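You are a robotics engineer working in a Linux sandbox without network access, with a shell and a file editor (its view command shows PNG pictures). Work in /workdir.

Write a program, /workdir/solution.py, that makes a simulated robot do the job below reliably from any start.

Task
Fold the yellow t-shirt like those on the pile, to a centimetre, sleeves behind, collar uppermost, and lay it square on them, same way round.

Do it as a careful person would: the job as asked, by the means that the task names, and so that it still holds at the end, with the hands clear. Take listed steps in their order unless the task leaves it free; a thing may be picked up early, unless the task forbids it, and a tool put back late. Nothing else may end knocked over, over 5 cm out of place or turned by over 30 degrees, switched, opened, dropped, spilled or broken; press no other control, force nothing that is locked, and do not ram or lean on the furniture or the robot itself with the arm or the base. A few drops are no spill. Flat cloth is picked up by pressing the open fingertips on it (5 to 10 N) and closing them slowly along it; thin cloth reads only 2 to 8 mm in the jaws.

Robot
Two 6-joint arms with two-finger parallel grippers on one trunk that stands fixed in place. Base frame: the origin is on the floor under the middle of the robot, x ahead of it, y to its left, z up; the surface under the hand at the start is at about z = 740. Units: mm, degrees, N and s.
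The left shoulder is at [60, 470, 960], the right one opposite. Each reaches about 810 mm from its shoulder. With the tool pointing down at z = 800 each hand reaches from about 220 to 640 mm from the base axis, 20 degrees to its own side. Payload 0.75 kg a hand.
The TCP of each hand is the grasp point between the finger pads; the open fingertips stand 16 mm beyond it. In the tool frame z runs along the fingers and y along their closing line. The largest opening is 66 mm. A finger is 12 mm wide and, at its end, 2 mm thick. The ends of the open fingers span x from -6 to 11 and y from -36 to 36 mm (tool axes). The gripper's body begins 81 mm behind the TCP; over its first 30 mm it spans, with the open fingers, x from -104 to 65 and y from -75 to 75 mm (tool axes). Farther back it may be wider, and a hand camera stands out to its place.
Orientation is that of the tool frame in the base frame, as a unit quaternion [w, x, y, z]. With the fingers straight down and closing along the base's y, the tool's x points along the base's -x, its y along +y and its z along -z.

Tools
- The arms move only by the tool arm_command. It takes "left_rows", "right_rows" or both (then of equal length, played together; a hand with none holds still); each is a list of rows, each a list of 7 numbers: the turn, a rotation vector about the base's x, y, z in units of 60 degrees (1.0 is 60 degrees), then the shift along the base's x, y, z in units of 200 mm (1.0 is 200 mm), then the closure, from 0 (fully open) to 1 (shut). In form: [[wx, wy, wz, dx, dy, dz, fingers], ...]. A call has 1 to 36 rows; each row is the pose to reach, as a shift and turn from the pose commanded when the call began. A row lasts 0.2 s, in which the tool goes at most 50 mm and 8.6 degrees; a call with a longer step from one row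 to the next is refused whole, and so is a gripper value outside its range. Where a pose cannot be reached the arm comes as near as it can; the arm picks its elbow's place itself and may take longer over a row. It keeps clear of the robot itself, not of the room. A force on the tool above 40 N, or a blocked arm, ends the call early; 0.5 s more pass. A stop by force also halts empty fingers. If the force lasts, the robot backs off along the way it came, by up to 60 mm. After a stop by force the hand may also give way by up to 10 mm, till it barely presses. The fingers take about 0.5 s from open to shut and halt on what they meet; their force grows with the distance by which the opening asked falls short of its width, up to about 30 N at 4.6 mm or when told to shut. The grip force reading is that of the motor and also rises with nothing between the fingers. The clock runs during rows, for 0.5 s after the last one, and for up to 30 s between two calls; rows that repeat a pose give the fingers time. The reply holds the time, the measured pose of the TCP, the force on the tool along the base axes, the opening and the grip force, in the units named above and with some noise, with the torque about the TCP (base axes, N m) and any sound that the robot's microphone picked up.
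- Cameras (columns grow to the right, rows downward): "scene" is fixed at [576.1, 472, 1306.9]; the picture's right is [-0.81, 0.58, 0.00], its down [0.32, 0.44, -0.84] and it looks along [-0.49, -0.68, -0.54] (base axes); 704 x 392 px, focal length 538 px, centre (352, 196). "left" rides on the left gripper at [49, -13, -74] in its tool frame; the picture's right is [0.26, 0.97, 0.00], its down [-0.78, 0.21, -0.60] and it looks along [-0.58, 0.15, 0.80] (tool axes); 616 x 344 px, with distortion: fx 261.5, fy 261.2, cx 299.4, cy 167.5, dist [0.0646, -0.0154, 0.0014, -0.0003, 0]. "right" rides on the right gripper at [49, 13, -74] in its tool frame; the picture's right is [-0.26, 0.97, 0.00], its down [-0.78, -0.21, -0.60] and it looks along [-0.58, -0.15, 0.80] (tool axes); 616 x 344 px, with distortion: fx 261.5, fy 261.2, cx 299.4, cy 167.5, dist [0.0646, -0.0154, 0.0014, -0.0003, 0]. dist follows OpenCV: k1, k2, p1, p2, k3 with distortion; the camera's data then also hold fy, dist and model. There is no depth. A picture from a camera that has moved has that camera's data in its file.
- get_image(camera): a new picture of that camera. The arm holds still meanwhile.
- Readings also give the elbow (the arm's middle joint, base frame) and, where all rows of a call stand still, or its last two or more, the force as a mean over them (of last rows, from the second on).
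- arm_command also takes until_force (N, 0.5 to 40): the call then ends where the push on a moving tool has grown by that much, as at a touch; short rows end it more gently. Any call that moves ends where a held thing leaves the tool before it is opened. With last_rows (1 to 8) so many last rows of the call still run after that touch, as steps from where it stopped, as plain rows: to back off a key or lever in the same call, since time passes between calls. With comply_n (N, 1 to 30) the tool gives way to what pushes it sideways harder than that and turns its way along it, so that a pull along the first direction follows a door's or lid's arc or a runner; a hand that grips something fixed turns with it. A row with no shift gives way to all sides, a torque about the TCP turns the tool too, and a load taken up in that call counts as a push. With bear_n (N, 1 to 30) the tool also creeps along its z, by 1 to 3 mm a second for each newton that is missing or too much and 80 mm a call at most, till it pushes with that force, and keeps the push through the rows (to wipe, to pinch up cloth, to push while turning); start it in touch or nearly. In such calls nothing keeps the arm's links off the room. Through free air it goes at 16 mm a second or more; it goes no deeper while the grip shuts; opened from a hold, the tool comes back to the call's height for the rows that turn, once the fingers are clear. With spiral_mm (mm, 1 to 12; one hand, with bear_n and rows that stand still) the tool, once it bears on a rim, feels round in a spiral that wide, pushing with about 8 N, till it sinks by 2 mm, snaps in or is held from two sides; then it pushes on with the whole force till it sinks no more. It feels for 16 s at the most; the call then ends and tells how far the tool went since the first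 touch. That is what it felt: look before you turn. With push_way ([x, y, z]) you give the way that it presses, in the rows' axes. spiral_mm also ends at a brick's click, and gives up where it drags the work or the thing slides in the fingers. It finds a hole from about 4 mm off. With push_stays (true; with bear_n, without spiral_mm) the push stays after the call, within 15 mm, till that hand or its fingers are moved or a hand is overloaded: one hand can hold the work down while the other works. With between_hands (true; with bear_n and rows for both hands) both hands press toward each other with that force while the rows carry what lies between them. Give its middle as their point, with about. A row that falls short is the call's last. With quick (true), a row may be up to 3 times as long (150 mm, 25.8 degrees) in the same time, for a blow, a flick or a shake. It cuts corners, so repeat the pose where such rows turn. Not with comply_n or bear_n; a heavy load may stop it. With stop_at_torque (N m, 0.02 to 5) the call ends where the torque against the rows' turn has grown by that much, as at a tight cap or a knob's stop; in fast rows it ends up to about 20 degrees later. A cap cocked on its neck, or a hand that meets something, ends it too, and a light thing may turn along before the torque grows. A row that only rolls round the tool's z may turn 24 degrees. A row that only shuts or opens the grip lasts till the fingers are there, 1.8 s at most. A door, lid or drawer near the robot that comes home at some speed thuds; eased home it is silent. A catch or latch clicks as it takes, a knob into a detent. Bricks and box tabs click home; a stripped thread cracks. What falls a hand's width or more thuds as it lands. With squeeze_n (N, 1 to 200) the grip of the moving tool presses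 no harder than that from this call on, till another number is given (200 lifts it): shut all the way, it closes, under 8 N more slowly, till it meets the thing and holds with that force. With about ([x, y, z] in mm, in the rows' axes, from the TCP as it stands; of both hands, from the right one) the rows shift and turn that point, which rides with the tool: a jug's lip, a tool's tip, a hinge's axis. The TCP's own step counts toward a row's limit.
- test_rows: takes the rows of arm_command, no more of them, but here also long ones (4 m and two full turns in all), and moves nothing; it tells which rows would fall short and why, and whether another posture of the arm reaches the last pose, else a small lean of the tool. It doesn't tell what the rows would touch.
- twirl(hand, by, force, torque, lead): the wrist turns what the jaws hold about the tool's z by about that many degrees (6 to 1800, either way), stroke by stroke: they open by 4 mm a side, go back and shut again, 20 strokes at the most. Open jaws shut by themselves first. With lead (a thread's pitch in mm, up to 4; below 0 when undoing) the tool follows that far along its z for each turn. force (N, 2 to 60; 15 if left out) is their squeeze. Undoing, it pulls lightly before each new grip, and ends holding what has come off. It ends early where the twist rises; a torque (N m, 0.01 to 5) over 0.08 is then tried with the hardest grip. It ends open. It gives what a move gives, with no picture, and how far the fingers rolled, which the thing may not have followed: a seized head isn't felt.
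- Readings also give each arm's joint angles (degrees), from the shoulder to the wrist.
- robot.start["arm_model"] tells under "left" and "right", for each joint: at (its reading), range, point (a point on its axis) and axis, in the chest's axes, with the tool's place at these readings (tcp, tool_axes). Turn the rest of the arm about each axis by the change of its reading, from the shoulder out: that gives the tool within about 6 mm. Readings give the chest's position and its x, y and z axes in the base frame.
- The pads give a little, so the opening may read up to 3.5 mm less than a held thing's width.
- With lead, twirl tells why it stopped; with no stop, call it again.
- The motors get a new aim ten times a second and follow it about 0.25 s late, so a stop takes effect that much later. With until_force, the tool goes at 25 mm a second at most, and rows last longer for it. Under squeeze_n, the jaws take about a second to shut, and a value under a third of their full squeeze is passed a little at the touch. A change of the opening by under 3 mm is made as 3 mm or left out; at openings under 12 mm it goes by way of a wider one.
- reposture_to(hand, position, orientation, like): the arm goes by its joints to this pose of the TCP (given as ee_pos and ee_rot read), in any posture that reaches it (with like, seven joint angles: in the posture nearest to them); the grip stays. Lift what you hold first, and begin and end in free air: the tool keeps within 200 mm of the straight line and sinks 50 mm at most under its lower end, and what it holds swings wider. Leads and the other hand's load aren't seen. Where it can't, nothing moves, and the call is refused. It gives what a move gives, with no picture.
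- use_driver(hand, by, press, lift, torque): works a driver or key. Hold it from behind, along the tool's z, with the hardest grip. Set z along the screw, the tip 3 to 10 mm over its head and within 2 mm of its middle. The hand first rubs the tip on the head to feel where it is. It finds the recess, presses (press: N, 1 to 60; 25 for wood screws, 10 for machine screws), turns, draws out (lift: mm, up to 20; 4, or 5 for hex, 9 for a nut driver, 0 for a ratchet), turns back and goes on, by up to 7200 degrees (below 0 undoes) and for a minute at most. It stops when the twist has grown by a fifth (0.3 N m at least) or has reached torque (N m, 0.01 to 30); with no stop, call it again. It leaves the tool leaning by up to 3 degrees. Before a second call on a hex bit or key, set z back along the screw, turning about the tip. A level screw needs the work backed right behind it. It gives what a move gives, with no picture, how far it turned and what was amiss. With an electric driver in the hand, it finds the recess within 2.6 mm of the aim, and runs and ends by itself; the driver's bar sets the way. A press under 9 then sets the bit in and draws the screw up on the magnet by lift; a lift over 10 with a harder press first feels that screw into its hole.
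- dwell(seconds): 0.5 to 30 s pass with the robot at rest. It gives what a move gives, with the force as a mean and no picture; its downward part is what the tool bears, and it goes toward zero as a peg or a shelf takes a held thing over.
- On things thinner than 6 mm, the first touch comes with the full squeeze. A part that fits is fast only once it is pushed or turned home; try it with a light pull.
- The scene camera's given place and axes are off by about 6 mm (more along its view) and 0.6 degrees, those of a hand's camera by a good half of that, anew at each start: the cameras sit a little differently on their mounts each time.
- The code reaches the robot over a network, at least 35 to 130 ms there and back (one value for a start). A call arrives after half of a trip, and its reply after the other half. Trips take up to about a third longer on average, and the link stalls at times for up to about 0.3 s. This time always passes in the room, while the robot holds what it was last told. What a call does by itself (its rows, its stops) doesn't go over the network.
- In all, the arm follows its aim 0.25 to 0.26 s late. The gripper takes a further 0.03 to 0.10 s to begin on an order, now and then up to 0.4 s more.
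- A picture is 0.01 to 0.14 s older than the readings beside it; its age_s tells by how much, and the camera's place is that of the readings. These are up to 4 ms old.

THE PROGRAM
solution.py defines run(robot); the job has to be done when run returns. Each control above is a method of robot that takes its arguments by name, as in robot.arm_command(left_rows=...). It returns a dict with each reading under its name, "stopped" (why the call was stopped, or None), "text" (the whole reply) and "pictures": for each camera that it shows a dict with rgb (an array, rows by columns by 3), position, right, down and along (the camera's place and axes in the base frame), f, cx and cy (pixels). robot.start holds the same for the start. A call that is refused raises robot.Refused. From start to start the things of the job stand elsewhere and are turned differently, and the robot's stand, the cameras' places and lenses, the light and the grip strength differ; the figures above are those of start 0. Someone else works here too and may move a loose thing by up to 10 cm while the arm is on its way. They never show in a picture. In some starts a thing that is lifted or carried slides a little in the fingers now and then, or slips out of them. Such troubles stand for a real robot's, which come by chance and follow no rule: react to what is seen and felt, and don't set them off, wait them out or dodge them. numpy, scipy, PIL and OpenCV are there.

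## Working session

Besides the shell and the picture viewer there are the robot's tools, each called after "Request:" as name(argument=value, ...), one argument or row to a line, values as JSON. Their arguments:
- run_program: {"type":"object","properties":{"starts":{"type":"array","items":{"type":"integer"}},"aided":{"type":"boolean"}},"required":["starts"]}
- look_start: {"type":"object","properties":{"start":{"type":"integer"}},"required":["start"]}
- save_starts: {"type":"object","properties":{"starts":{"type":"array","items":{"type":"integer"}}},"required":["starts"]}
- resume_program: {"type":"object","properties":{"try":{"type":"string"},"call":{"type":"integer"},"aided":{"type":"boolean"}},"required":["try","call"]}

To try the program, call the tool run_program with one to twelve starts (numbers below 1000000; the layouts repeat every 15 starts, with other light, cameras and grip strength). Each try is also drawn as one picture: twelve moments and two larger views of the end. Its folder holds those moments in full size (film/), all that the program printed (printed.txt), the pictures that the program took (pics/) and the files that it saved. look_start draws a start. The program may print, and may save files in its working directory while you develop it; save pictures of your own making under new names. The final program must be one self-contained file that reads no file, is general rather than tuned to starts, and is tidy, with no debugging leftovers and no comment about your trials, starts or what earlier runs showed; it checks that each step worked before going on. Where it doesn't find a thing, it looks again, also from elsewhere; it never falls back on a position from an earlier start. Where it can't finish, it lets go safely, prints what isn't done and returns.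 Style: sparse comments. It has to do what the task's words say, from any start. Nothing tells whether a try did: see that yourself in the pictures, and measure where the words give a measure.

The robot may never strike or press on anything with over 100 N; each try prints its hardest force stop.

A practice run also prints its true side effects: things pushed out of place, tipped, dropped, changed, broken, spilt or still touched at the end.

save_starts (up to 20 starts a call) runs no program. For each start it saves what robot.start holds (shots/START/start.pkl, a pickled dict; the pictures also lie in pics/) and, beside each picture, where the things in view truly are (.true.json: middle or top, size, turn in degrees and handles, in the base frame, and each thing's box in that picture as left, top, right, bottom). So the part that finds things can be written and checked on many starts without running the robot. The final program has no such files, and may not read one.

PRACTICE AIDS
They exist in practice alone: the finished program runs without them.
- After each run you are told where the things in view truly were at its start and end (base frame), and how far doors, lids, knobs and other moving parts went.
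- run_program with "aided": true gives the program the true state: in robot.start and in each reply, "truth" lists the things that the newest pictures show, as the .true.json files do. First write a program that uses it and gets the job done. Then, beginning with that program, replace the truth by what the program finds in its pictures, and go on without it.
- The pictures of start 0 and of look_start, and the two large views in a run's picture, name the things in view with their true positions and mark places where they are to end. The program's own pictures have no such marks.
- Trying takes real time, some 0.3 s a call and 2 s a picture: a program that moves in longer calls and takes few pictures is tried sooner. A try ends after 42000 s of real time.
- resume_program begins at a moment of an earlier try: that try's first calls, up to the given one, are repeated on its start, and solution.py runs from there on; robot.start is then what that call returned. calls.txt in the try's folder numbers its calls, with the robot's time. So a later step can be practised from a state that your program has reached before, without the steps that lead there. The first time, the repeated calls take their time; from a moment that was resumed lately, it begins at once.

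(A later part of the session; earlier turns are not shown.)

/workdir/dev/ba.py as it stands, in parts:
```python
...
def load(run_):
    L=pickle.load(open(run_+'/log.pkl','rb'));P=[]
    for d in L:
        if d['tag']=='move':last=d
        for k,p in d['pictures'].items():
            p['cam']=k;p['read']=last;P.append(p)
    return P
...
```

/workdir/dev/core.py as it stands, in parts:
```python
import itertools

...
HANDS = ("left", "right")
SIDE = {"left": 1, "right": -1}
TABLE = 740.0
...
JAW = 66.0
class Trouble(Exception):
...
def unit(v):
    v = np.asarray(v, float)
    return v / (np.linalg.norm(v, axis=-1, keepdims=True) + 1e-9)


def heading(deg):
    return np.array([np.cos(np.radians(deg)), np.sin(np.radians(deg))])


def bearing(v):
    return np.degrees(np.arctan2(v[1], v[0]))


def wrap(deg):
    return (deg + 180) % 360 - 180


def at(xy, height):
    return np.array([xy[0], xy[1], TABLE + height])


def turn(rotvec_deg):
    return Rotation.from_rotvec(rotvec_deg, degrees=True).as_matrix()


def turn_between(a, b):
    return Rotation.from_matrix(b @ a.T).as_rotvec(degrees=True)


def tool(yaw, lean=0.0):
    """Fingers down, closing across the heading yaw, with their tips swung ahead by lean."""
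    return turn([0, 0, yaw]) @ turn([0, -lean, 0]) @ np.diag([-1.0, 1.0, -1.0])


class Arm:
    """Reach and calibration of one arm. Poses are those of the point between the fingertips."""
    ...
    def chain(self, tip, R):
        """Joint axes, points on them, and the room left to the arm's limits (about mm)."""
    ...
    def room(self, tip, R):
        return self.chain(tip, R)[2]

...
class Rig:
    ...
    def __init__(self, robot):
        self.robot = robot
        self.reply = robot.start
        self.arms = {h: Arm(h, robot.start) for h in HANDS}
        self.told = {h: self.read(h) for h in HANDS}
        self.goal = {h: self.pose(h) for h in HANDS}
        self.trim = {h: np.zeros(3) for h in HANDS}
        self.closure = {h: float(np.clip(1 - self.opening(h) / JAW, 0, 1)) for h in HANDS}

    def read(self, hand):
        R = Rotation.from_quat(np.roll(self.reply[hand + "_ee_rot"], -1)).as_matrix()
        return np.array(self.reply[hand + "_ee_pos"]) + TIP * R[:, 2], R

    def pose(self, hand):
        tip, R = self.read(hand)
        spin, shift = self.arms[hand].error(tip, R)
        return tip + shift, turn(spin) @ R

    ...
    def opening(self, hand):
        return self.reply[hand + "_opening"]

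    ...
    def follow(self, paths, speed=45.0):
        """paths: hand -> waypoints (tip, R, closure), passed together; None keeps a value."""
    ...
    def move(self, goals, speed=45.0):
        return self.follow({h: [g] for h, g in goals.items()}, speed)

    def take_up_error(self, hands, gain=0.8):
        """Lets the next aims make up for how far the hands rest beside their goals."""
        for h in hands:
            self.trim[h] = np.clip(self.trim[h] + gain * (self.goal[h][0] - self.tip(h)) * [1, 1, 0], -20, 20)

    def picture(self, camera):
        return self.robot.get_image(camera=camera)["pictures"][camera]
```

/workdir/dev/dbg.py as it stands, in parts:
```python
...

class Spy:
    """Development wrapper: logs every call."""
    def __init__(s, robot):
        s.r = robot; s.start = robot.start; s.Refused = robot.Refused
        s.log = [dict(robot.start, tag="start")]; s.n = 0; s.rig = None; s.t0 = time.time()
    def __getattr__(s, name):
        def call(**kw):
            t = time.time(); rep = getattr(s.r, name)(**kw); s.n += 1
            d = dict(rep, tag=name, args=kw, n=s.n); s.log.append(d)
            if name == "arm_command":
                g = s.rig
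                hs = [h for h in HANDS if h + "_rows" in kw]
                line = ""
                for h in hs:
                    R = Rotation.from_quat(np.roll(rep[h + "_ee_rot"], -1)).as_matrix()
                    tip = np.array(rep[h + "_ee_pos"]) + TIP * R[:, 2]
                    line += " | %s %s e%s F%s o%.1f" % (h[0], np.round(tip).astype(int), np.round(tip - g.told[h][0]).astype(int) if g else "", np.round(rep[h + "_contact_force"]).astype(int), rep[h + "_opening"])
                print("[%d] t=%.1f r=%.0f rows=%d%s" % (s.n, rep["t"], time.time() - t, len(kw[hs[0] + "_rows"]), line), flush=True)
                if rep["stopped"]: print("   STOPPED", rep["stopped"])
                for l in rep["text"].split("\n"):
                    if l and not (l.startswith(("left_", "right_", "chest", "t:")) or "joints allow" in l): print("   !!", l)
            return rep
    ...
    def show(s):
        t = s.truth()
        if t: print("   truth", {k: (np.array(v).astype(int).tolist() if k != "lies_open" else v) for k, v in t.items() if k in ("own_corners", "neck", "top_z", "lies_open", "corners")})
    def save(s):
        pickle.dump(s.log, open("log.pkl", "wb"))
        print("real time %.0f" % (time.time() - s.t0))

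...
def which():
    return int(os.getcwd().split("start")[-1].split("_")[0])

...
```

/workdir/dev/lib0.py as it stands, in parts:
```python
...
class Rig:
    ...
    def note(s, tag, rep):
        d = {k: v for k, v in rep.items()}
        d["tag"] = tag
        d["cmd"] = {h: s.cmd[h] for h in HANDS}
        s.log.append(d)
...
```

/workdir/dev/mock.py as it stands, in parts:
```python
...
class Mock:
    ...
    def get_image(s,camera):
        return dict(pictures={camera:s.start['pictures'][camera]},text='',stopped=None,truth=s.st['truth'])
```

```bash
cd /workdir; cat > dev/see.py <<'E'


class Grid:
    """A map of a level plane, seen from above: rows run along x, columns along y."""

    def __init__(self, low, high, step):
        self.low, self.step = np.array(low, float), step
        self.xy = np.stack(np.meshgrid(*(np.arange(a, b, step) for a, b in zip(low, high)), indexing="ij"), -1)
        self.shape = self.xy.shape[:2]

    def points(self, height):
        return np.dstack([self.xy, np.full(self.shape, TABLE + height)])

    def place(self, cells):
        return self.low + self.step * np.asarray(cells, float)

    def cells(self, xy):
        return (np.asarray(xy, float) - self.low) / self.step

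    def sample(self, image, xy, outside=0.0):
        cells = np.moveaxis(self.cells(xy), -1, 0)
        values = ndimage.map_coordinates(image, cells.reshape(2, -1), output=float, order=1, cval=outside)
        return values.reshape(cells.shape[1:])

    def draw(self, polygon):
        image = np.zeros(self.shape, np.uint8)
        cv2.fillPoly(image, [np.round(16 * self.cells(polygon)[:, ::-1]).astype(np.int32)], 1, shift=4)
        return image > 0


class View:
    """One picture. Its camera's pose is the given one, corrected by basis @ errors."""

    ERRORS = {"left": slice(0, 12), "right": slice(12, 24), "scene": slice(24, 30)}
    SPREAD = np.array(([2.5] * 6 + [0.3] * 3 + [2.0] * 3) * 2 + [0.5] * 3 + [5.0] * 3)

    def __init__(self, camera, picture, arm=None, hand_pose=None):
        self.camera, self.rgb = camera, picture["rgb"]
        self.focal = np.array([picture["f"], picture.get("fy", picture["f"])])
        self.centre = np.array([picture["cx"], picture["cy"]])
        self.dist = np.array(picture.get("dist", np.zeros(5)), float)
        self.given = np.stack([picture[k] for k in ("right", "down", "along")], 1), np.array(picture["position"])
        block = np.eye(6)
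        if arm:
            axes, points, _ = arm.chain(*hand_pose)
            joints = np.vstack([axes.T, np.radians(np.cross(axes, self.given[1] - points)).T])
            block = np.hstack([joints, np.kron(np.eye(2), hand_pose[1])])
        self.basis = np.zeros((6, len(self.SPREAD)))
        self.basis[:, self.ERRORS[camera]] = block
        self.R, self.eye = self.given

    def correct(self, errors):
        change = self.basis @ errors
        self.R, self.eye = turn(change[:3]) @ self.given[0], self.given[1] + change[3:]
        return self

    def project(self, points):
        local = ((points - self.eye) @ self.R).astype(np.float32)
        x, y = np.moveaxis(local[..., :2] / np.maximum(local[..., 2:], 1e-3), -1, 0)
        r2 = np.minimum(x * x + y * y, 3)
        k1, k2, p1, p2, k3 = self.dist
        scale = 1 + r2 * (k1 + r2 * (k2 + r2 * k3))
        u = x * scale + 2 * p1 * x * y + p2 * (r2 + 2 * x * x)
        v = y * scale + 2 * p2 * x * y + p1 * (r2 + 2 * y * y)
        return np.where(r2[..., None] < 3, np.stack([u, v], -1) * self.focal + self.centre, -99).astype(np.float32)

    def warp(self, image, points):
        return cv2.remap(image, self.project(points), None, cv2.INTER_LINEAR)

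    def steepness(self, points):
        return unit(self.eye - points)[..., 2]

    def grain(self, grid):
        """The bare table's grain laid out on grid, and where it is seen."""
        rgb = cv2.GaussianBlur(self.rgb.astype(np.float32), (0, 0), 0.7) + 3
        warmth, light = np.log(rgb[..., 0] / rgb[..., 2]), rgb.mean(-1)
        bright = light > 0.55 * np.percentile(light, 85)
        usual = np.median(warmth[bright & (np.abs(warmth) < 0.5)])
        bare = cv2.erode(np.float32(bright & (warmth > usual - 0.15) & (warmth < usual + 0.45)), np.ones((7, 7)))
        points = grid.points(0)
        signal, bare = np.moveaxis(self.warp(np.dstack([warmth - 0.5 * np.log(light), bare]), points), -1, 0)
        seen = np.float32((bare > 0.99) & (self.steepness(points) > 0.43))
        fine, coarse = (blur(signal * seen, s) / (blur(seen, s) + 1e-6) for s in (0.8, 4))
        return np.clip(fine - coarse, -0.08, 0.08) * seen, seen


def blur(image, sigma):
    return cv2.GaussianBlur(np.asarray(image, np.float32), (0, 0), sigma)


def match_grain(first, second, reach, least, half=20):
    """Cells of the first map and the cells of the second that show the same patch of table."""
    (a, seen_a), (b, seen_b) = first, second
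    cover = np.minimum(*(cv2.blur(seen, (2 * half, 2 * half)) for seen in (seen_a, seen_b)))
    b = np.pad(b, reach)
    found = []
    for i, j in half * (1 + np.argwhere(cover[half:-half:half, half:-half:half] > 0.75)):
        score = cv2.matchTemplate(b[i - half:i + half + 2 * reach, j - half:j + half + 2 * reach],
                                  a[i - half:i + half, j - half:j + half], cv2.TM_CCORR_NORMED)
        p, q = np.unravel_index(score.argmax(), score.shape)
        if score[p, q] > least and 0 < min(p, q) and max(p, q) < 2 * reach:
            nudge = [(s[0] - s[2]) / (2 * (s[0] + s[2]) - 4 * s[1] - 1e-9)
                     for s in (score[p - 1:p + 2, q], score[p, q - 1:q + 2])]
            found.append([[i, j], [i + p - reach + nudge[0], j + q - reach + nudge[1]]])
    return np.reshape(found, (-1, 2, 2)) - 0.5


def calibrate(views, errors):
    """Joint and camera errors that make all views agree on the table's grain, and how many patches agree."""
    grid = Grid((180, -640), (820, 640), 2.0)
    basis = np.array([v.basis for v in views])
    for reach, least in ((24, 0.5), (14, 0.55), (6, 0.6), (3, 0.65)):
        maps = [v.correct(errors).grain(grid) for v in views]
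        index, rays = [], []
        for pair in itertools.combinations(range(len(views)), 2):
            for cells in match_grain(maps[pair[0]], maps[pair[1]], reach, least):
                index.append(pair)
                rays.append([(at(grid.place(c), 0) - views[k].eye) @ views[k].R for k, c in zip(pair, cells)])
        if len(index) < 20:
            return errors, 0
        index, rays = np.array(index), np.array(rays)
        for step in range(20):
            for v in views:
                v.correct(errors)
            eyes = np.array([v.eye for v in views])[index]
            sight = np.einsum("nkij,nkj->nki", np.array([v.R for v in views])[index], rays)
            sight *= (TABLE - eyes[..., 2:]) / sight[..., 2:]
            # The grain runs along y, so a match tells less in that direction.
            weights = np.array([1.0, 0.5])
            gap = np.diff((eyes + sight)[..., :2], axis=1)[:, 0] * weights
            moves = np.concatenate([np.radians(np.cross(np.eye(3), sight[:, :, None])),
                                    np.broadcast_to(np.eye(3), (*index.shape, 3, 3))], 2)
            moves = (moves - moves[..., 2:] * (sight / sight[..., 2:])[:, :, None])[..., :2] * weights
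            slope = np.diff(np.einsum("nkmi,nkmp->nkip", moves, basis[index]), axis=1)[:, 0]
            trust = 0.3 / (1 + (gap ** 2).sum(1) / max(1.0, reach * 0.8 ** step) ** 2)
            normal = np.einsum("n,nip,niq->pq", trust, slope, slope, optimize=True) + np.diag(View.SPREAD ** -2)
            pull = np.einsum("n,nip,ni->p", trust, slope, gap) + errors / View.SPREAD ** 2
            errors = errors - np.linalg.solve(normal, pull)
    for v in views:
        v.correct(errors)
    agreed = index[np.linalg.norm(gap, axis=1) < 2]
    return errors, min(sum(views[k].camera == hand for k in agreed.ravel()) for hand in HANDS)
E
cat > dev/off.py <<'E'
# offline helpers
import sys,pickle,types,time,os
import numpy as np
def module(parts=('core','see')):
    m=types.ModuleType('S');src=''.join(open(f'/workdir/dev/{p}.py').read() for p in parts)
    exec(compile(src,'S','exec'),m.__dict__);return m
def views_of(S,run):
    L=pickle.load(open(f'/workdir/runs/{run}/log.pkl','rb'));V=[]
    arms={h:S.Arm(h,L[0]) for h in S.HANDS}
    for n,d in enumerate(L):
        if 'left_ee_pos' in d:last=d
        for k,p in d['pictures'].items():
            if k=='scene':v=S.View(k,p)
            else:
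                R=S.Rotation.from_quat(np.roll(last[k+'_ee_rot'],-1)).as_matrix()
                v=S.View(k,p,arms[k],(np.array(last[k+'_ee_pos'])+16*R[:,2],R))
            v.n=n;v.truth=d.get('truth');v.last=last;V.append(v)
    return L,V,arms
def shirt(truth):
    for t in truth or []:
        if 'yellow' in t['name']:return t
E
cat > tmp/t1.py <<'E'
import sys;sys.path.insert(0,'/workdir/dev')
from off import *
np.set_printoptions(precision=1,suppress=True,linewidth=200)
S=module();out={}
for k in (0,1,3,4,5,10,11,14):
    L,V,arms=views_of(S,f'006_start{k}')
    C=[v for v in V if 0<v.n<=13]
    t=time.process_time();e,n=S.calibrate(C,np.zeros(30));print(k,len(C),n,round(time.process_time()-t,1));print('  ',e)
    C2=[v for v in V if v.camera!='scene' and v.n>13 and v.eye[2]>1100]
    e2,n=S.calibrate(C+C2,e);print('  ',e2,n)
    out[k]=(e,e2)
pickle.dump(out,open('/workdir/tmp/cal6.pkl','wb'))
E
python tmp/t1.py
```

```text
0 9 989 14.4
   [ 1.2 -0.2 -0.1 -1.4  0.1 -3.7 -0.1 -0.  -0.1 -1.6  1.9 -1.8  0.8  0.  -0.4 -1.8 -1.9  1.7  0.1 -0.   0.  -4.3 -1.1  4.2  0.3 -0.3  0.8  0.6 -2.6  0.3]
   [ 1.  -0.3  0.2 -1.4 -0.1 -3.9 -0.2 -0.1 -0.1 -1.1  1.2 -2.   1.1 -0.6 -0.6 -2.  -1.3  1.9 -0.3 -0.   0.  -5.2 -2.2  9.   0.3 -0.3  0.7 -1.2 -2.9  1.4] 3562
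1 9 954 14.3
   [ 0.1  0.  -0.3 -0.5 -0.3 -0.6  0.3 -0.3 -0.  -2.1  0.2 -3.4  0.2  0.4 -0.  -0.5 -0.9  0.3 -0.  -0.1  0.  -1.7 -0.4 -2.3 -0.   0.5  0.3  8.7 -1.2  0.8]
   [ 0.1  0.2 -0.3 -0.5 -0.4 -0.5  0.2 -0.4 -0.  -1.5  0.5 -4.8  0.2  0.3 -0.1 -0.4 -0.8  0.3 -0.  -0.2 -0.  -2.  -0.5 -1.6 -0.   0.5  0.3  9.3 -1.1  1.9] 4083
3 9 993 13.9
   [-0.7  0.1 -0.   1.2 -2.1  3.  -0.  -0.3  0.  -1.2  0.9 -4.7 -1.4 -0.4  0.1  3.4 -0.1  0.2 -0.  -0.1 -0.  -4.4  1.2  1.9 -0.1  0.3 -0.5  5.4 -4.9  2.9]
   [-0.7  0.3 -0.   1.1 -2.3  3.1 -0.1 -0.2  0.  -2.2  1.2 -5.4 -1.5 -0.2 -0.2  3.4  0.1  0.1 -0.  -0.1 -0.1 -5.2  1.3  2.6 -0.1  0.3 -0.6  6.5 -5.3  1.3] 2589
4 9 718 12.9
   [ 0.  -0.5  0.6 -2.   0.5  1.8  0.3 -0.2 -0.   1.3  1.3 -1.5 -0.7 -0.3  0.7  0.3  3.7  0.2 -0.  -0.1 -0.1 -1.6  2.6 -0.8 -0.2  0.5 -0.2 -9.  -4.4 -6. ]
   [ 0.1 -0.4  0.4 -2.   0.6  1.9  0.3 -0.2 -0.   1.   1.6 -1.4 -0.7 -0.  -0.2  0.3  4.4  0.1 -0.2 -0.1 -0.  -1.9  1.5  2.1 -0.1  0.6 -0.2 -8.  -4.6 -6.4] 2758
5 9 1098 16.4
   [-0.2 -0.1  0.6 -0.1 -2.3 -0.2 -0.  -0.  -0.   0.8  0.4 -0.4 -1.   0.3 -0.2  2.   0.3 -0.1 -0.1  0.1  0.  -5.  -2.   2.9 -0.4 -0.  -0.4  0.2 -3.2 -3.9]
   [-0.2 -0.   0.4 -0.2 -2.2 -0.1 -0.   0.2 -0.  -0.8  0.9  0.3 -1.  -0.1 -0.   1.9  0.4  0.  -0.3 -0.1  0.  -4.4 -3.   4.7 -0.4 -0.  -0.5  0.8 -4.  -4.3] 3948
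10 9 721 11.9
   [-1.5  0.2 -0.4  4.2 -0.3 -3.3 -0.1 -0.2 -0.1  5.  -0.9 -6.6  0.5  0.3 -0.3 -0.6 -0.9  1.9  0.3 -0.1 -0.  -1.6  3.1  2.7  0.7  0.2  0.3 11.6 -0.7  5.4]
   [-1.6  0.4 -0.6  4.2 -0.3 -3.2  0.  -0.3 -0.1  5.4  0.4 -7.   0.4  0.1 -0.2 -0.6 -0.9  1.9  0.4 -0.1 -0.1 -2.3  3.3  3.6  0.7  0.2  0.1 12.5 -3.4  5.8] 2096
11 9 903 13.2
   [ 1.1  1.2 -1.2 -2.8  2.1 -0.8 -0.4 -0.  -0.1  5.4  2.6 -5.2  0.1  0.4 -0.3 -0.5  0.9  3.2 -0.1 -0.1  0.1  1.7 -0.  -0.2  0.4  0.3  0.  -5.6  5.3  8.9]
   [ 0.9  1.  -0.1 -2.8  1.2 -1.2 -0.4  0.1 -0.1  6.6  2.7 -9.   0.3  0.1 -0.2 -0.6  1.1  3.3 -0.3 -0.2  0.1  1.8 -1.1  1.6  0.4  0.3  0.  -7.1  4.7  8.7] 3727
14 9 916 13.5
   [ 0.4 -0.4 -0.3  0.2  0.  -2.6  0.1  0.  -0.1  6.   2.2 -1.7  0.5 -0.1  0.5 -0.  -3.5  0.9 -0.  -0.3 -0.   1.3  2.4 -1.1 -0.2 -0.4  0.7 11.1  0.8  1.4]
   [ 0.5 -0.4  0.3  0.2 -0.3 -2.7 -0.  -0.1 -0.1  6.4  1.3 -2.8  0.6 -0.  -0.   0.1 -3.1  0.8 -0.  -0.2 -0.  -0.7  2.2  1.  -0.2 -0.4  0.8  9.9  3.2  0.2] 3244
```

```bash
cd /workdir; cat >> dev/off.py <<'E'
import cv2
def mosaic(S,views,grid,height=3):
    P=grid.points(height);acc=0;W=0
    for v in views:
        rgb=v.rgb.astype(np.float32);b=cv2.GaussianBlur(rgb,(0,0),1)
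        ref=np.percentile(b.mean(-1),85)
        dark=(b.max(-1)<0.5*ref)&(b.max(-1)-b.min(-1)<0.12*ref)
        ok=cv2.erode(np.float32(~dark),np.ones((7,7)),borderValue=0)
        ok=cv2.GaussianBlur(ok,(0,0),2)*ok
        d=np.linalg.norm(P-v.eye,axis=-1)
        w=v.warp(ok,P)*v.steepness(P)**8*(v.focal[0]/d)**4
        acc=acc+v.warp(rgb*190/ref,P)*w[...,None];W=W+w
    return np.clip(acc/(W[...,None]+1e-12),0,255).astype(np.uint8)
def annotate(img,grid,truth=None,text='',zoom=1,ticks=100):
    im=cv2.resize(np.ascontiguousarray(img[::-1,::-1]),None,fx=zoom,fy=zoom,interpolation=cv2.INTER_CUBIC)
    px=lambda p:tuple(int(round(a)) for a in ((np.array(grid.shape)-0.5-grid.cells(p[:2]))*zoom)[::-1])
    for x in range(-1000,1000,ticks):
        cv2.putText(im,str(x),(0,px([x,0])[1]+4),0,0.33,(255,255,255));cv2.putText(im,str(x),(px([0,x])[0]-10,im.shape[0]-3),0,0.33,(255,255,255))
        for y in range(-1000,1000,ticks):cv2.drawMarker(im,px([x,y]),(0,0,0),cv2.MARKER_CROSS,5)
    t=shirt(truth)
    if t and 'own_corners' in t:
        for p in t['own_corners']:cv2.circle(im,px(p),3,(255,0,0),1)
        if 'neck' in t:cv2.circle(im,px(t['neck']),3,(0,0,255),1)
    cv2.putText(im,text,(30,14),0,0.5,(255,0,0))
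    return im,px
def sheet(ims,cols,out):
    H=max(i.shape[0] for i in ims);W=max(i.shape[1] for i in ims);rows=(len(ims)+cols-1)//cols
    M=np.zeros((rows*H,cols*W,3),np.uint8)
    for j,i in enumerate(ims):M[j//cols*H:j//cols*H+i.shape[0],j%cols*W:j%cols*W+i.shape[1]]=i
    cv2.imwrite(out,M[...,::-1])
E
cat > tmp/t2.py <<'E'
import sys;sys.path.insert(0,'/workdir/dev')
from off import *
S=module();cal=pickle.load(open('/workdir/tmp/cal6.pkl','rb'));ims=[];ims2=[]
g=S.Grid((180,-180),(680,380),1.0)
for k in (0,1,4,5,14,11):
    L,V,arms=views_of(S,f'006_start{k}')
    for v in V:v.correct(cal[k][0])
    W=[v for v in V[-5:] if v.camera!='scene']
    ims.append(annotate(mosaic(S,W,g),g,W[-1].truth,str(k))[0])
    W=[v for v in V if v.camera!='scene' and 27<=v.n<=33]
    ims2.append(annotate(mosaic(S,W,g),g,W[-1].truth,str(k))[0])
sheet(ims,3,'/workdir/tmp/a.png');sheet(ims2,3,'/workdir/tmp/b.png')
E
python tmp/t2.py
```

```text
(no output)
```

View /workdir/tmp/a.png

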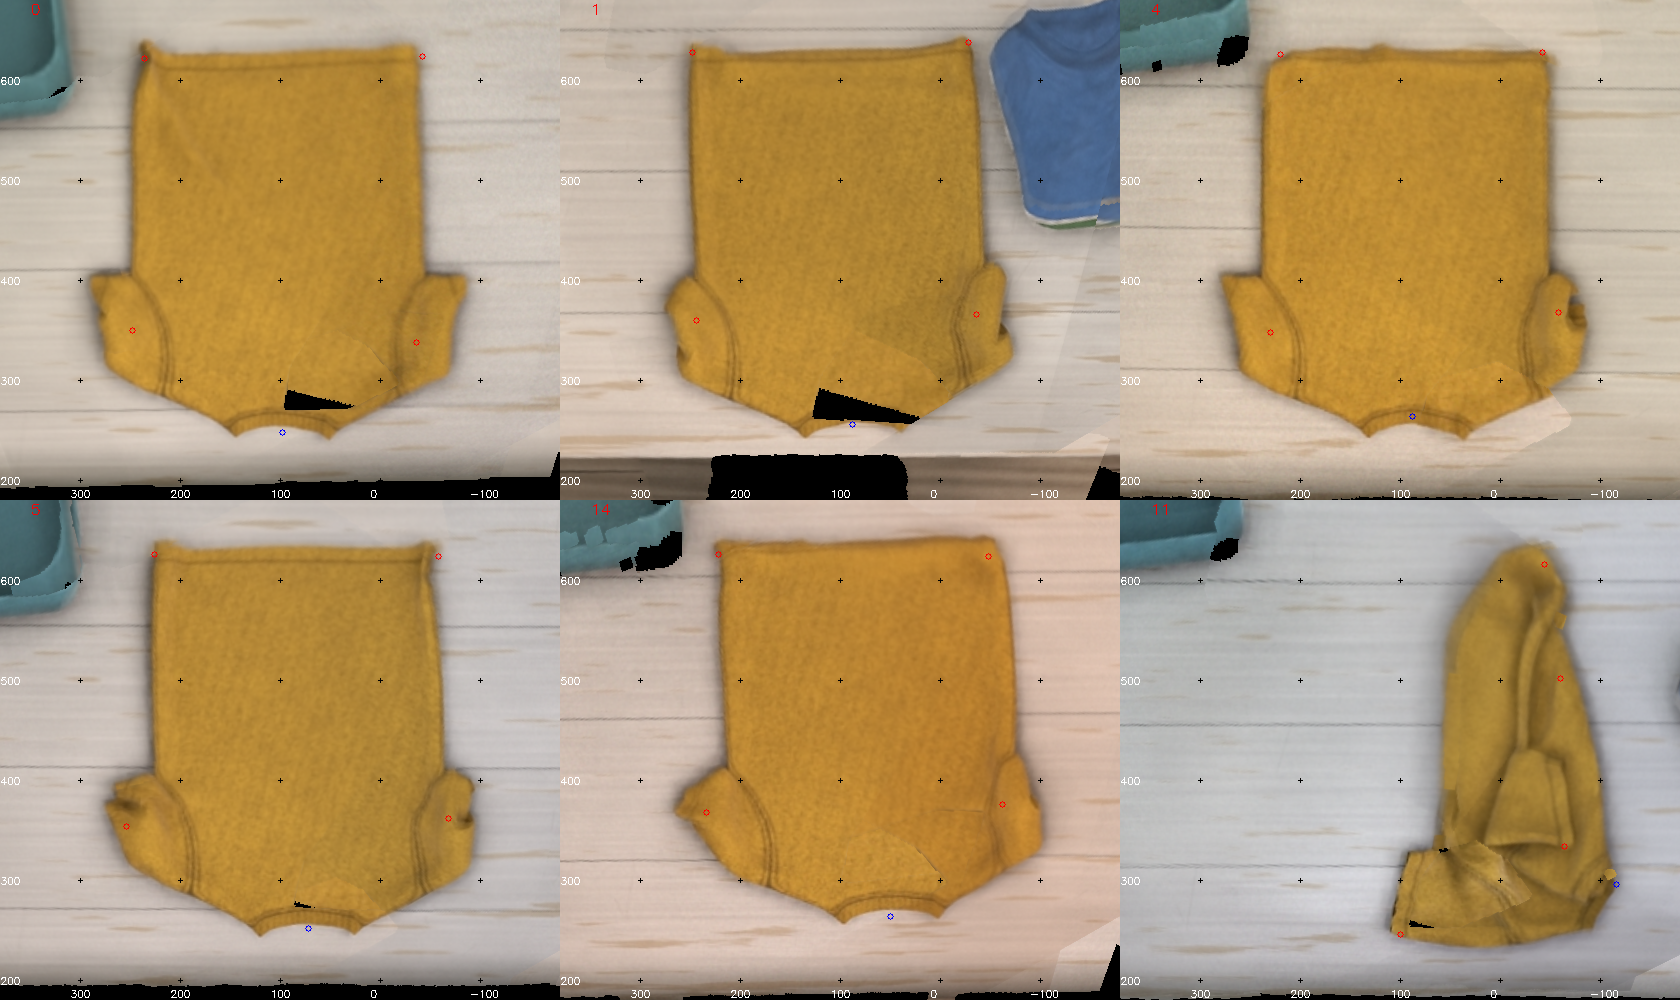

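View /workdir/tmp/b.png

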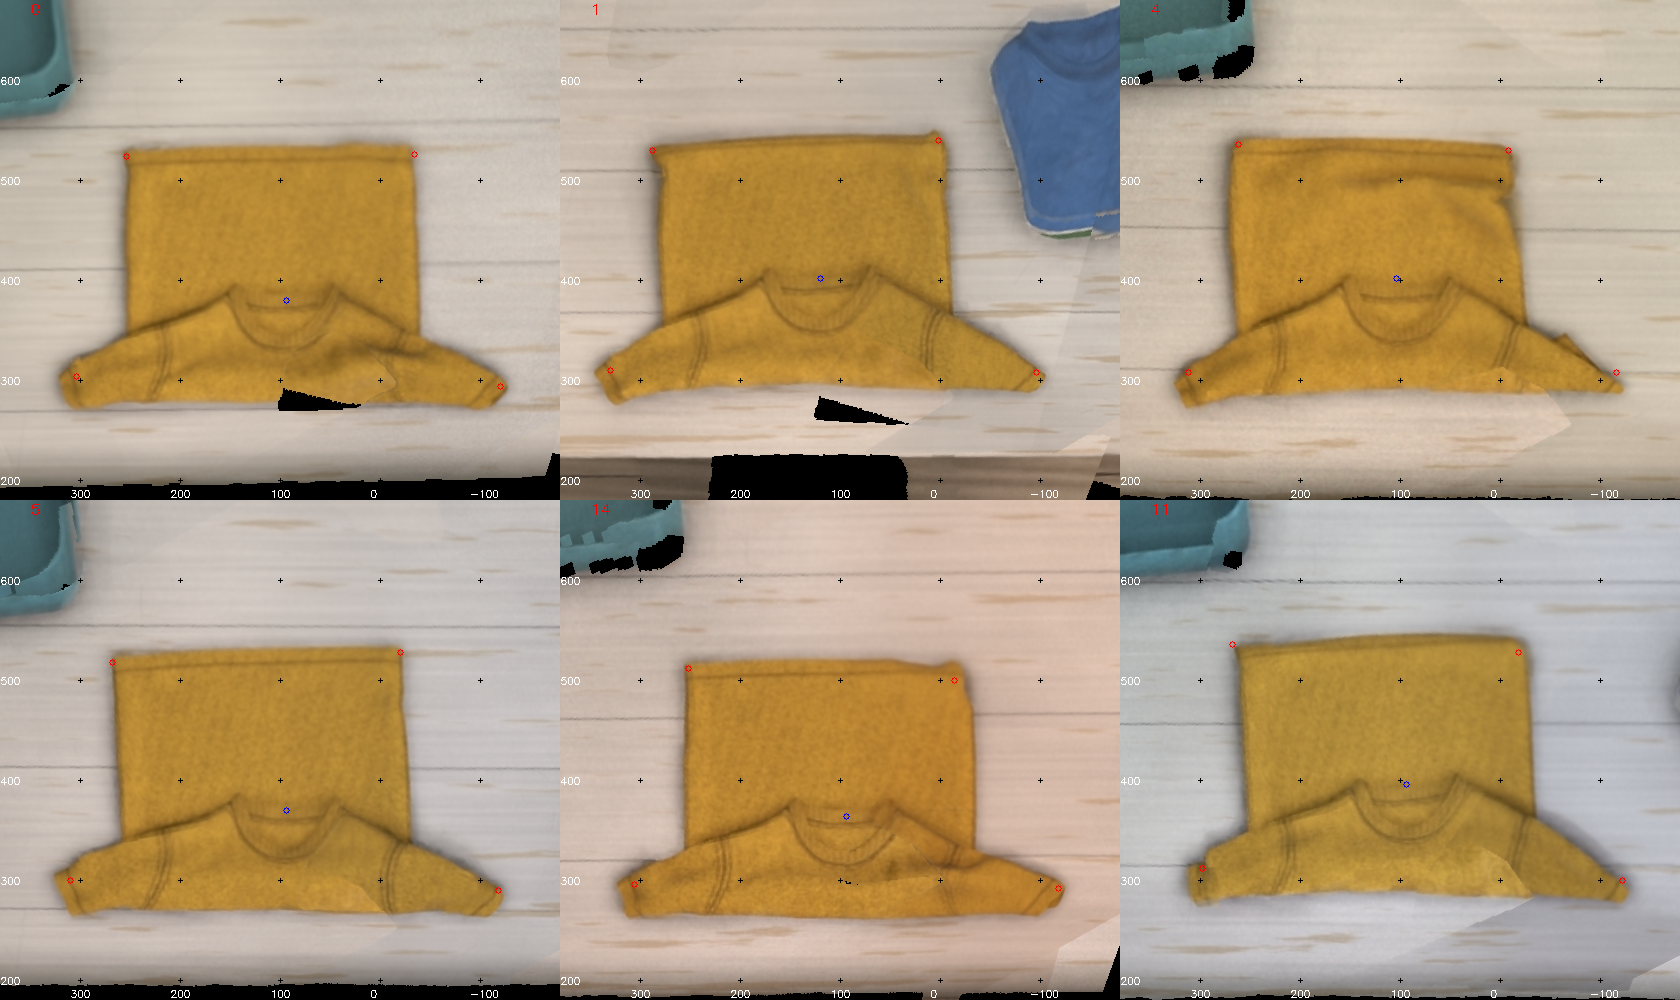

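```bash
cd /workdir; cat runs/006_start0/calls.txt | tail -8 | cut -c1-150; for k in 1 4 5 14; do tail -1 runs/006_start$k/calls.txt | cut -c1-80; done
cat > dev/shape.py <<'E'


class Colours:
    """What the pixels of a view show, judged against the bare table's colour."""

    def __init__(self, view):
        rgb = blur(view.rgb, 0.6) + 4
        light = rgb.mean(-1)
        bare = (light > 0.7 * np.percentile(light, 90)) & (np.ptp(np.log(rgb), axis=-1) < 0.45)
        self.rgb = rgb / np.percentile(rgb[bare], 60, axis=0)
        r, g, b = np.moveaxis(self.rgb, -1, 0)
        self.yellow = np.log(np.maximum(r, g) / b)
        soft = blur(self.rgb, 1.0)
        robot = (soft.max(-1) < 0.45) & (np.ptp(soft, axis=-1) < 0.09)
        robot = cv2.morphologyEx(np.uint8(robot), cv2.MORPH_OPEN, np.ones((5, 5)))
        self.clear = cv2.erode(np.float32(1 - robot), np.ones((9, 9)), borderValue=0)


def carve(views, grid, height, signal):
    """The least that any view shows of signal over each cell; nan where none sees the cell."""
    points = grid.points(height)
    least = np.full(grid.shape, np.nan, np.float32)
    for view in views:
        value, clear = np.moveaxis(view.warp(np.dstack([signal(view.colours), view.colours.clear]), points), -1, 0)
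        least = np.fmin(least, np.where((clear > 0.99) & (view.steepness(points) > 0.5), value, np.nan))
    return least


class Frame:
    """Axes on the table: the first along angle, the second to its left."""

    def __init__(self, origin, angle):
        self.origin, self.angle = np.array(origin, float), angle
        self.axes = np.array([heading(angle), heading(angle + 90)])

    def __call__(self, local):
        return self.origin + np.asarray(local, float) @ self.axes

    def local(self, xy):
        return (np.asarray(xy, float) - self.origin) @ self.axes.T


class Shape:
    """The largest patch of a map."""

    def __init__(self, grid, inside, unseen):
        nearest = ndimage.distance_transform_edt(unseen, return_distances=False, return_indices=True)
        labels, count = ndimage.label(ndimage.binary_opening(inside[tuple(nearest)], iterations=2))
        sizes = np.bincount(labels[~unseen], minlength=count + 1)[1:]
        if not count or sizes.max() * grid.step ** 2 < 3000:
            raise Trouble("a thing is not in sight")
        self.grid, self.mask = grid, ndimage.binary_fill_holes(labels == 1 + sizes.argmax())
        self.area, self.middle = self.mask.sum() * grid.step ** 2, grid.xy[self.mask].mean(0)
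        self.field = grid.step * np.where(self.mask, ndimage.distance_transform_edt(self.mask) - 0.5,
                                          0.5 - ndimage.distance_transform_edt(~self.mask))
        rim = max(cv2.findContours(np.uint8(self.mask), cv2.RETR_EXTERNAL, cv2.CHAIN_APPROX_NONE)[0], key=len)
        self.rim = grid.place(rim[:, 0, ::-1])
        self.unseen = np.mean(unseen[rim[:, 0, 1], rim[:, 0, 0]])

    def depth(self, xy):
        """How far inside the outline the points lie."""
        return self.grid.sample(self.field, xy, -99)

    def extent(self, frame, starts, way):
        """How far the outline lies along the frame's direction way from each start."""
        steps = np.arange(0, 450, 0.5)
        inside = self.depth(frame(np.array(starts, float)[:, None] + steps[:, None] * way)) > 0
        return steps[np.argmin(inside, 1)]

    def fit(self, points, frame, give=3.0):
        """The frame near the given one that puts points on the outline, and their distances from it."""
        def gaps(p):
            return self.depth(Frame(p[:2], p[2])(points))
        best = optimize.least_squares(gaps, [*frame.origin, frame.angle], loss="soft_l1", f_scale=give,
                                      diff_step=None, x_scale=[1, 1, 0.3]).x
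        return Frame(best[:2], best[2]), gaps(best)


def trace(corners, step=8.0):
    """Points along a polyline and along its mirror image."""
    corners = np.array(corners, float)
    half = np.vstack([np.linspace(a, b, max(2, int(np.linalg.norm(b - a) / step)))
                      for a, b in zip(corners, corners[1:])])
    return np.vstack([half, half * [1, -1]])


def find_shirt(views, height=4.0):
    grid = Grid((130, -560), (830, 620), 2.0)
    yellow = carve(views, grid, height, lambda c: c.yellow)
    return Shape(grid, yellow > 0.72, np.isnan(yellow))
E
python - <<'E'
import re
s=open('/workdir/dev/see.py').read()
s=s.replace("""        self.R, self.eye = self.given

""","""        self.R, self.eye = self.given

    @functools.cached_property
    def colours(self):
        return Colours(self)

""")
open('/workdir/dev/see.py','w').write(s)
s=open('/workdir/dev/core.py').read()
s=s.replace("import itertools","import functools\nimport itertools")
open('/workdir/dev/core.py','w').write(s)
E
cat > tmp/t3.py <<'E'
import sys;sys.path.insert(0,'/workdir/dev')
from off import *
np.set_printoptions(precision=1,suppress=True,linewidth=200)
S=module(('core','see','shape'));cal=pickle.load(open('/workdir/tmp/cal6.pkl','rb'));ims=[]
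g=S.Grid((180,-180),(680,380),1.0)
T=np.vstack([S.trace([(12,0),(10,25),(0,47),(40,115)]),S.trace([(180,143),(370,144)]),S.trace([(384,120),(384,0)])])
for k in (0,1,4,5,14):
    L,V,arms=views_of(S,f'006_start{k}')
    for v in V:v.correct(cal[k][0])
    W=[v for v in V[-5:] if v.camera!='scene']
    t=time.time();sh=S.find_shirt(W);F,gaps=sh.fit(T,S.Frame(sh.middle-[190,0],0));print(k,time.time()-t,sh.area,sh.unseen,F.origin,F.angle,np.abs(gaps).mean())
    us=[30,40,60,80,100,120,140,160,180,220,260,300,340,370]
    print(sh.extent(F,[(u,0) for u in us],[0,1]));print(sh.extent(F,[(u,0) for u in us],[0,-1]))
    ws=[-130,-90,-47,-25,0,25,47,90,130]
    print(200+sh.extent(F,[(200,w) for w in ws],[1,0]),200-sh.extent(F,[(200,w) for w in ws],[-1,0]))
    im,px=annotate(mosaic(S,W,g),g,W[-1].truth,str(k))
    for p in sh.rim:im[px(p)[::-1]]=(255,0,0)
    for p in F(T):cv2.circle(im,px(p),1,(0,0,255))
    ims.append(im)
sheet(ims,3,'/workdir/tmp/a.png')
E
python tmp/t3.py
```

```text
48 48.5 s arm_command
49 52.0 s arm_command
50 52.1 s get_image
51 52.2 s get_image
52 52.4 s get_image
53 54.8 s arm_command
54 54.9 s get_image
55 55.1 s get_image
55 55.7 s get_image
55 55.8 s get_image
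55 56.5 s get_image
55 54.9 s get_image
0 0.6823725700378418 107480.0 0.0 [241.3  95.9] 1.137242054290001 2.903874996529928
[ 86.5 108.  148.5 175.5 175.5 181.  182.5 184.5 144.  141.  140.5 139.5 138.5 132. ]
[ 97.  115.5 161.  167.  169.  173.5 183.  146.  142.5 141.5 140.5 139.  140.  140.5]
[385.5 382.  383.  381.5 382.  380.5 381.  380.  375. ] [46.  27.   1.5  9.  13.5 12.   4.5 31.5 49. ]
1 0.48950934410095215 105564.0 0.08412698412698413 [243.9  91.3] 2.5770302147578037 2.9038163040872798
[ 88.5 108.5 150.5 164.5 163.5 166.5 174.  160.5 143.5 144.  142.5 142.5 143.  139.5]
[102.5 111.5 152.  166.5 160.5 158.  161.  155.5 143.  142.5 142.5 142.  140.  137.5]
[388.  379.5 379.5 380.5 381.5 381.5 382.  384.  393.5] [49.  22.5 18.  21.5 27.  10.   5.5 31.  48.5]
4 0.47635793685913086 107660.0 0.0 [242.1  90.4] 0.594737068580778 2.728195287151118
[ 86.  107.5 152.5 166.  168.  173.5 179.5 179.  145.  142.5 142.  143.5 141.5 132.5]
[111.  135.5 158.  170.5 174.5 175.  163.  147.5 139.5 140.  140.5 140.5 143.  139.5]
[380.  382.5 382.5 381.  383.  389.5 383.5 384.  372.5] [37.5 21.   3.5 10.5 14.5  9.5  8.5 31.5 47. ]
5 0.516632080078125 108228.0 0.0 [244.6  74.4] 1.856082168983411 2.253716172752681
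[ 86.  105.  145.  173.5 180.5 189.  184.5 152.  143.  144.  142.5 143.  140.  139. ]
[107.  123.5 161.5 168.5 171.  165.5 172.5 145.5 143.5 141.  142.  141.5 137.  136.5]
[382.  380.  383.5 384.  385.  385.5 384.5 383.5 391. ] [42.  22.   2.   9.5 12.   9.   3.5 33.  52.5]
14 0.4966745376586914 104964.0 0.0 [255.5  57.3] 3.1583403773964425 3.493264572150756
[ 81.5 104.  146.5 164.  176.5 192.5 187.5 157.  144.5 144.  144.  141.5 139.5 138. ]
[ 93.  110.5 150.  163.  162.5 155.5 150.5 144.  142.5 145.  141.  141.5 139.5 133. ]
[373.  379.5 377.5 379.  380.5 379.5 379.  385.  385.5] [52.  28.5  8.5 14.  15.  10.5 10.5 34.  50.5]
```

View /workdir/tmp/a.png

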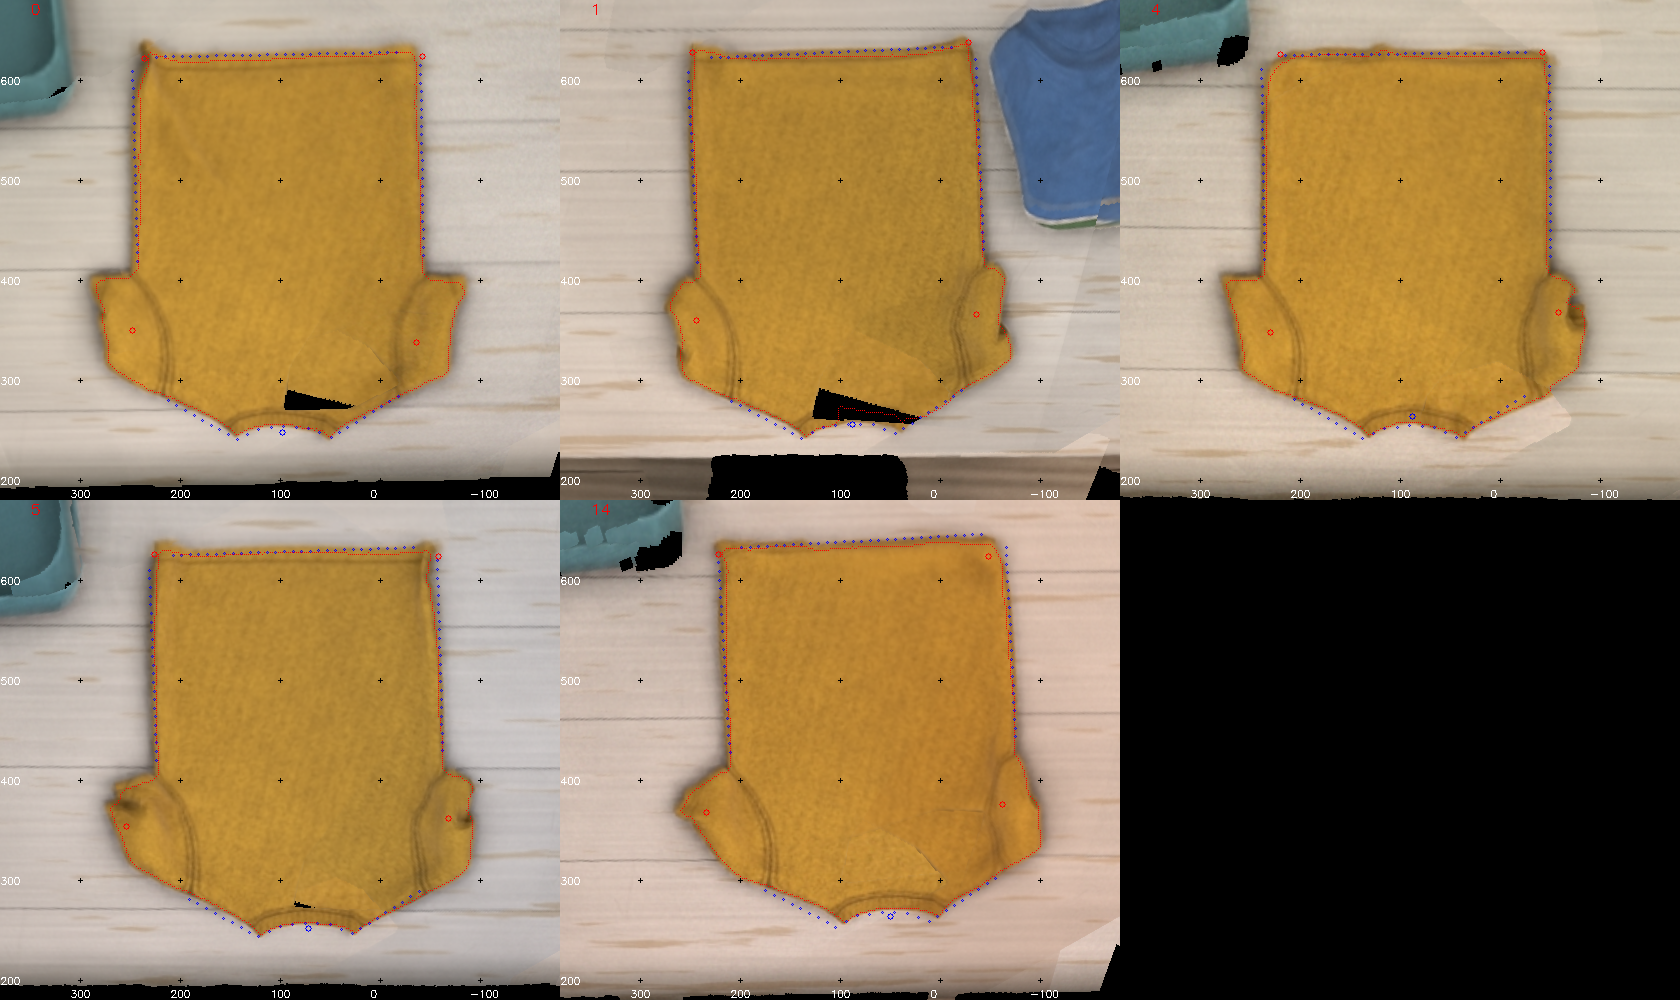

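```bash
cd /workdir; python - <<'E'
s=open('/workdir/dev/core.py').read()
s=s.replace("""        self.closure = {h: float(np.clip(1 - self.opening(h) / JAW, 0, 1)) for h in HANDS}
""","""        self.closure = {h: float(np.clip(1 - self.opening(h) / JAW, 0, 1)) for h in HANDS}
        self.errors = np.zeros(len(View.SPREAD))

    def adopt(self, errors):
        self.errors = errors
        for h in HANDS:
            self.arms[h].offsets = errors[View.ERRORS[h]][:6]
            self.goal[h] = self.pose(h)
""")
s=s[:s.index("    def picture(self")]+'''    def view(self, camera):
        picture = self.robot.get_image(camera=camera)["pictures"][camera]
        mount = (self.arms[camera], self.read(camera)) if camera in HANDS else ()
        return View(camera, picture, *mount).correct(self.errors)
'''
open('/workdir/dev/core.py','w').write(s)
s=open('/workdir/dev/shape.py').read()
s=s.replace("return Shape(grid, yellow > 0.72","return Shape(grid, yellow > 0.6")
open('/workdir/dev/shape.py','w').write(s)
s=open('/workdir/dev/dbg.py').read()
s=s.replace('''print("[%d] t=%.1f r=%.0f rows=%d%s" % (s.n, rep["t"], time.time() - t, len(kw[hs[0] + "_rows"]), line), flush=True)''','''note("[%d] t=%.1f r=%.0f rows=%d%s" % (s.n, rep["t"], time.time() - t, len(kw[hs[0] + "_rows"]), line))''')
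s=s.replace('''print("   STOPPED", rep["stopped"])''','''print("  [%d] STOPPED" % s.n, rep["stopped"][:110]); note("   STOPPED " + rep["stopped"])''')
s=s.replace('''or "joints allow" in l): print("   !!", l)''','''or "joints allow" in l or "stops so far" in l or l == rep["stopped"]): note("   !! " + l)''')
s=s.replace('if t: print("   truth", {k: (np.array(v).astype(int).tolist() if k != "lies_open" else v) for k, v in t.items() if k in ("own_corners", "neck", "top_z", "lies_open", "corners")})','if t: note("   truth " + str({k: (np.array(v).astype(int).tolist() if k != "lies_open" else v) for k, v in t.items() if k in ("own_corners", "neck", "top_z", "lies_open")}))')
s=s.replace("class Spy:","""def note(*a):
    with open("notes.txt", "a") as f: print(*a, file=f)

class Spy:""")
s=s.replace('''pickle.dump(s.log, open("log.pkl", "wb"))''','''pickle.dump(s.log, open("log.pkl", "wb")); pickle.dump(s.rig.errors, open("cal.pkl", "wb"))''')
s=s.replace('''return int(os.getcwd().split("start")[-1].split("_")[0])''','''import re
    return int(re.search(r"start(\\d+)", os.getcwd()).group(1))''')
open('/workdir/dev/dbg.py','w').write(s)
E
cat > dev/prim.py <<'E'


class Grip:
    """A pinch at the cloth's edge. The inner finger stands at spot while the outer one sweeps inward to it."""

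    def __init__(self, arm, spot, inward, gap=34.0, lean=0.0):
        self.spot, self.inward, self.gap = np.array(spot, float), heading(inward), gap
        self.R = upright(arm, at(spot, 0), inward, lean)

    def tip(self, opening, height):
        return at(self.spot - self.inward * opening / 2, height)


def upright(arm, tip, across, lean=0.0, room=12.0):
    """A reachable tool pose whose fingertips are level and close along the heading across."""
    out = bearing(tip - arm.shoulder)
    yaw = out + wrap(2 * (across + 90 - out)) / 2
    options = [tool(yaw, deg) for deg in np.arange(lean, 52, 2.0)]
    return max(options, key=lambda R: min(arm.room(tip, R), room))


def pinch(rig, grips, depth=6.0, rows=3):
    rig.move({h: (g.tip(g.gap, 90), g.R, 1 - g.gap / JAW) for h, g in grips.items()})
    rig.follow({h: [(g.tip(g.gap, 45),)] for h, g in grips.items()}, 25)
    rig.take_up_error(grips)
    rig.follow({h: [(g.tip(g.gap, z),) for z in (18, 4, -depth, -depth)] for h, g in grips.items()})
    paths = {}
    for h, g in grips.items():
        openings = np.linspace(g.gap, 0, rows + 1)[1:]
        paths[h] = [(g.tip(o, -depth), turn([0, 0, 0.6 * (-1) ** i]) @ g.R, 1 - o / JAW) for i, o in enumerate(openings)]
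        paths[h] += [(g.tip(0, z), g.R) for z in (2 - depth, 4 - depth, 5, 20)]
    rig.follow(paths)
    for h in grips:
        rig.trim[h] = np.zeros(3)


def survey(rig, yc=100, second=True):
    rig.move({"left": (at((430, yc + 230), 350), tool(-90, -20), 0), "right": (at((430, yc - 250), 340), tool(90, -10), 0)})
    views = [rig.view(h) for h in HANDS]
    if second:
        rig.move({"left": (at((290, yc + 50), 350), tool(-15, -20)), "right": (at((300, yc - 240), 340), tool(45, -10))})
        views += [rig.view(h) for h in HANDS]
    return views
E
cat > dev/e5.py <<'E'

FLAT = np.vstack([trace([(12, 0), (10, 25), (0, 47), (40, 115)]), trace([(180, 143), (370, 144)]), trace([(384, 120), (384, 0)])])

def go(rig, spy, k):
    V = {0: dict(hem=0, sl=0, grab=20, brush=1, u=105), 1: dict(hem=0, sl=0, grab=26, brush=0, u=105), 4: dict(hem=90, sl=90, grab=20, brush=0, u=105),
         5: dict(hem=45, sl=0, grab=22, brush=1, u=90), 14: dict(hem=0, sl=0, grab=20, brush=1, u=185)}[k]
    print(V)
    rig.adopt(pickle.load(open("/workdir/tmp/cal6.pkl", "rb"))[k][0])
    views = [rig.view(h) for h in HANDS] + survey(rig, 90, False)
    shirt = find_shirt(views)
    F, gaps = shirt.fit(FLAT, Frame(shirt.middle - [190, 0], 0))
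    pickle.dump((F.origin, F.angle), open("frame.pkl", "wb"))
    plan = {}
    for h in HANDS:
        s = SIDE[h]
        e = shirt.extent(F, [(V["u"], 0)], [0, s])[0]
        if V["sl"] == 0: plan[h, "sleeve"] = (V["u"], e - V["grab"] - 4, -90 * s)
        else: plan[h, "sleeve"] = (V["u"] + 15, e - 12, 0)
        e = shirt.extent(F, [(350, 0)], [0, s])[0]; l = 200 + shirt.extent(F, [(200, 110 * s)], [1, 0])[0]
        plan[h, "hem"] = {0: (l - 20, e - V["grab"], -90 * s), 45: (l - 18, e - 18, -135 * s), 90: (l - V["grab"], e - 10, 180)}[V["hem"]]
    for parts in (("sleeve", "hem"), ("hem", "sleeve")):
        grips, arcs, ends = {}, {}, {}
        for h, part in zip(HANDS, parts):
            s = SIDE[h]; u, w, way = plan[h, part]
            g = grips[h] = Grip(rig.arms[h], F((u, s * w)), F.angle + way)
            w1 = 2 * 90 - w + 6
            end = F((u, s * w1)); R = upright(rig.arms[h], at(end, 20), F.angle + way)
            r = (w - w1) / 2
            arcs[h] = [(at(F((u, s * ((w + w1) / 2 + r * np.cos(a)))), 22 + max(0.7 * r, 16) * np.sin(a)), turn(a / np.pi * turn_between(g.R, R)) @ g.R) for a in np.radians([35, 70, 105, 140, 170])]
            ends[h] = end, R
            note(h, part, u, w, w1)
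        pinch(rig, grips)
        rig.view("scene")
        rig.follow(arcs)
        rig.view("scene")
        rig.take_up_error(HANDS)
        rel = {}
        for h, (end, R) in ends.items():
            inward = -SIDE[h] * F.axes[1]
            if V["brush"]: rel[h] = [(at(end, 18), R), (at(end + 6 * inward, 18), R, 0.8), (at(end + 14 * inward, 18), R, 0.6), (at(end + 24 * inward, 18),), (at(end + 40 * inward, 22),), (at(end + 45 * inward, 60),), (at(end + 45 * inward, 100),)]
            else: rel[h] = [(at(end, 18), R), (at(end + 3 * inward, 18), R, 0.85), (at(end + 6 * inward, 20), R, 0.75), (at(end + 8 * inward, 24),), (at(end + 8 * inward, 40),), (at(end + 8 * inward, 70),), (at(end + 8 * inward, 100),)]
        rig.follow(rel)
        for h in HANDS: rig.trim[h] = np.zeros(3)
        rig.view("scene")
        rig.move({h: (rig.goal[h][0] + [0, SIDE[h] * 120, 80],) for h in HANDS})
        survey(rig, 90, parts[0] == "hem"); spy.show()
E
cat > mk.sh <<'E'
cd /workdir/dev; cat core.py see.py shape.py prim.py dbg.py $1.py > ../solution.py
E
sh mk.sh e5; python -c "import ast;ast.parse(open('solution.py').read())"
```

```text
(no output)
```

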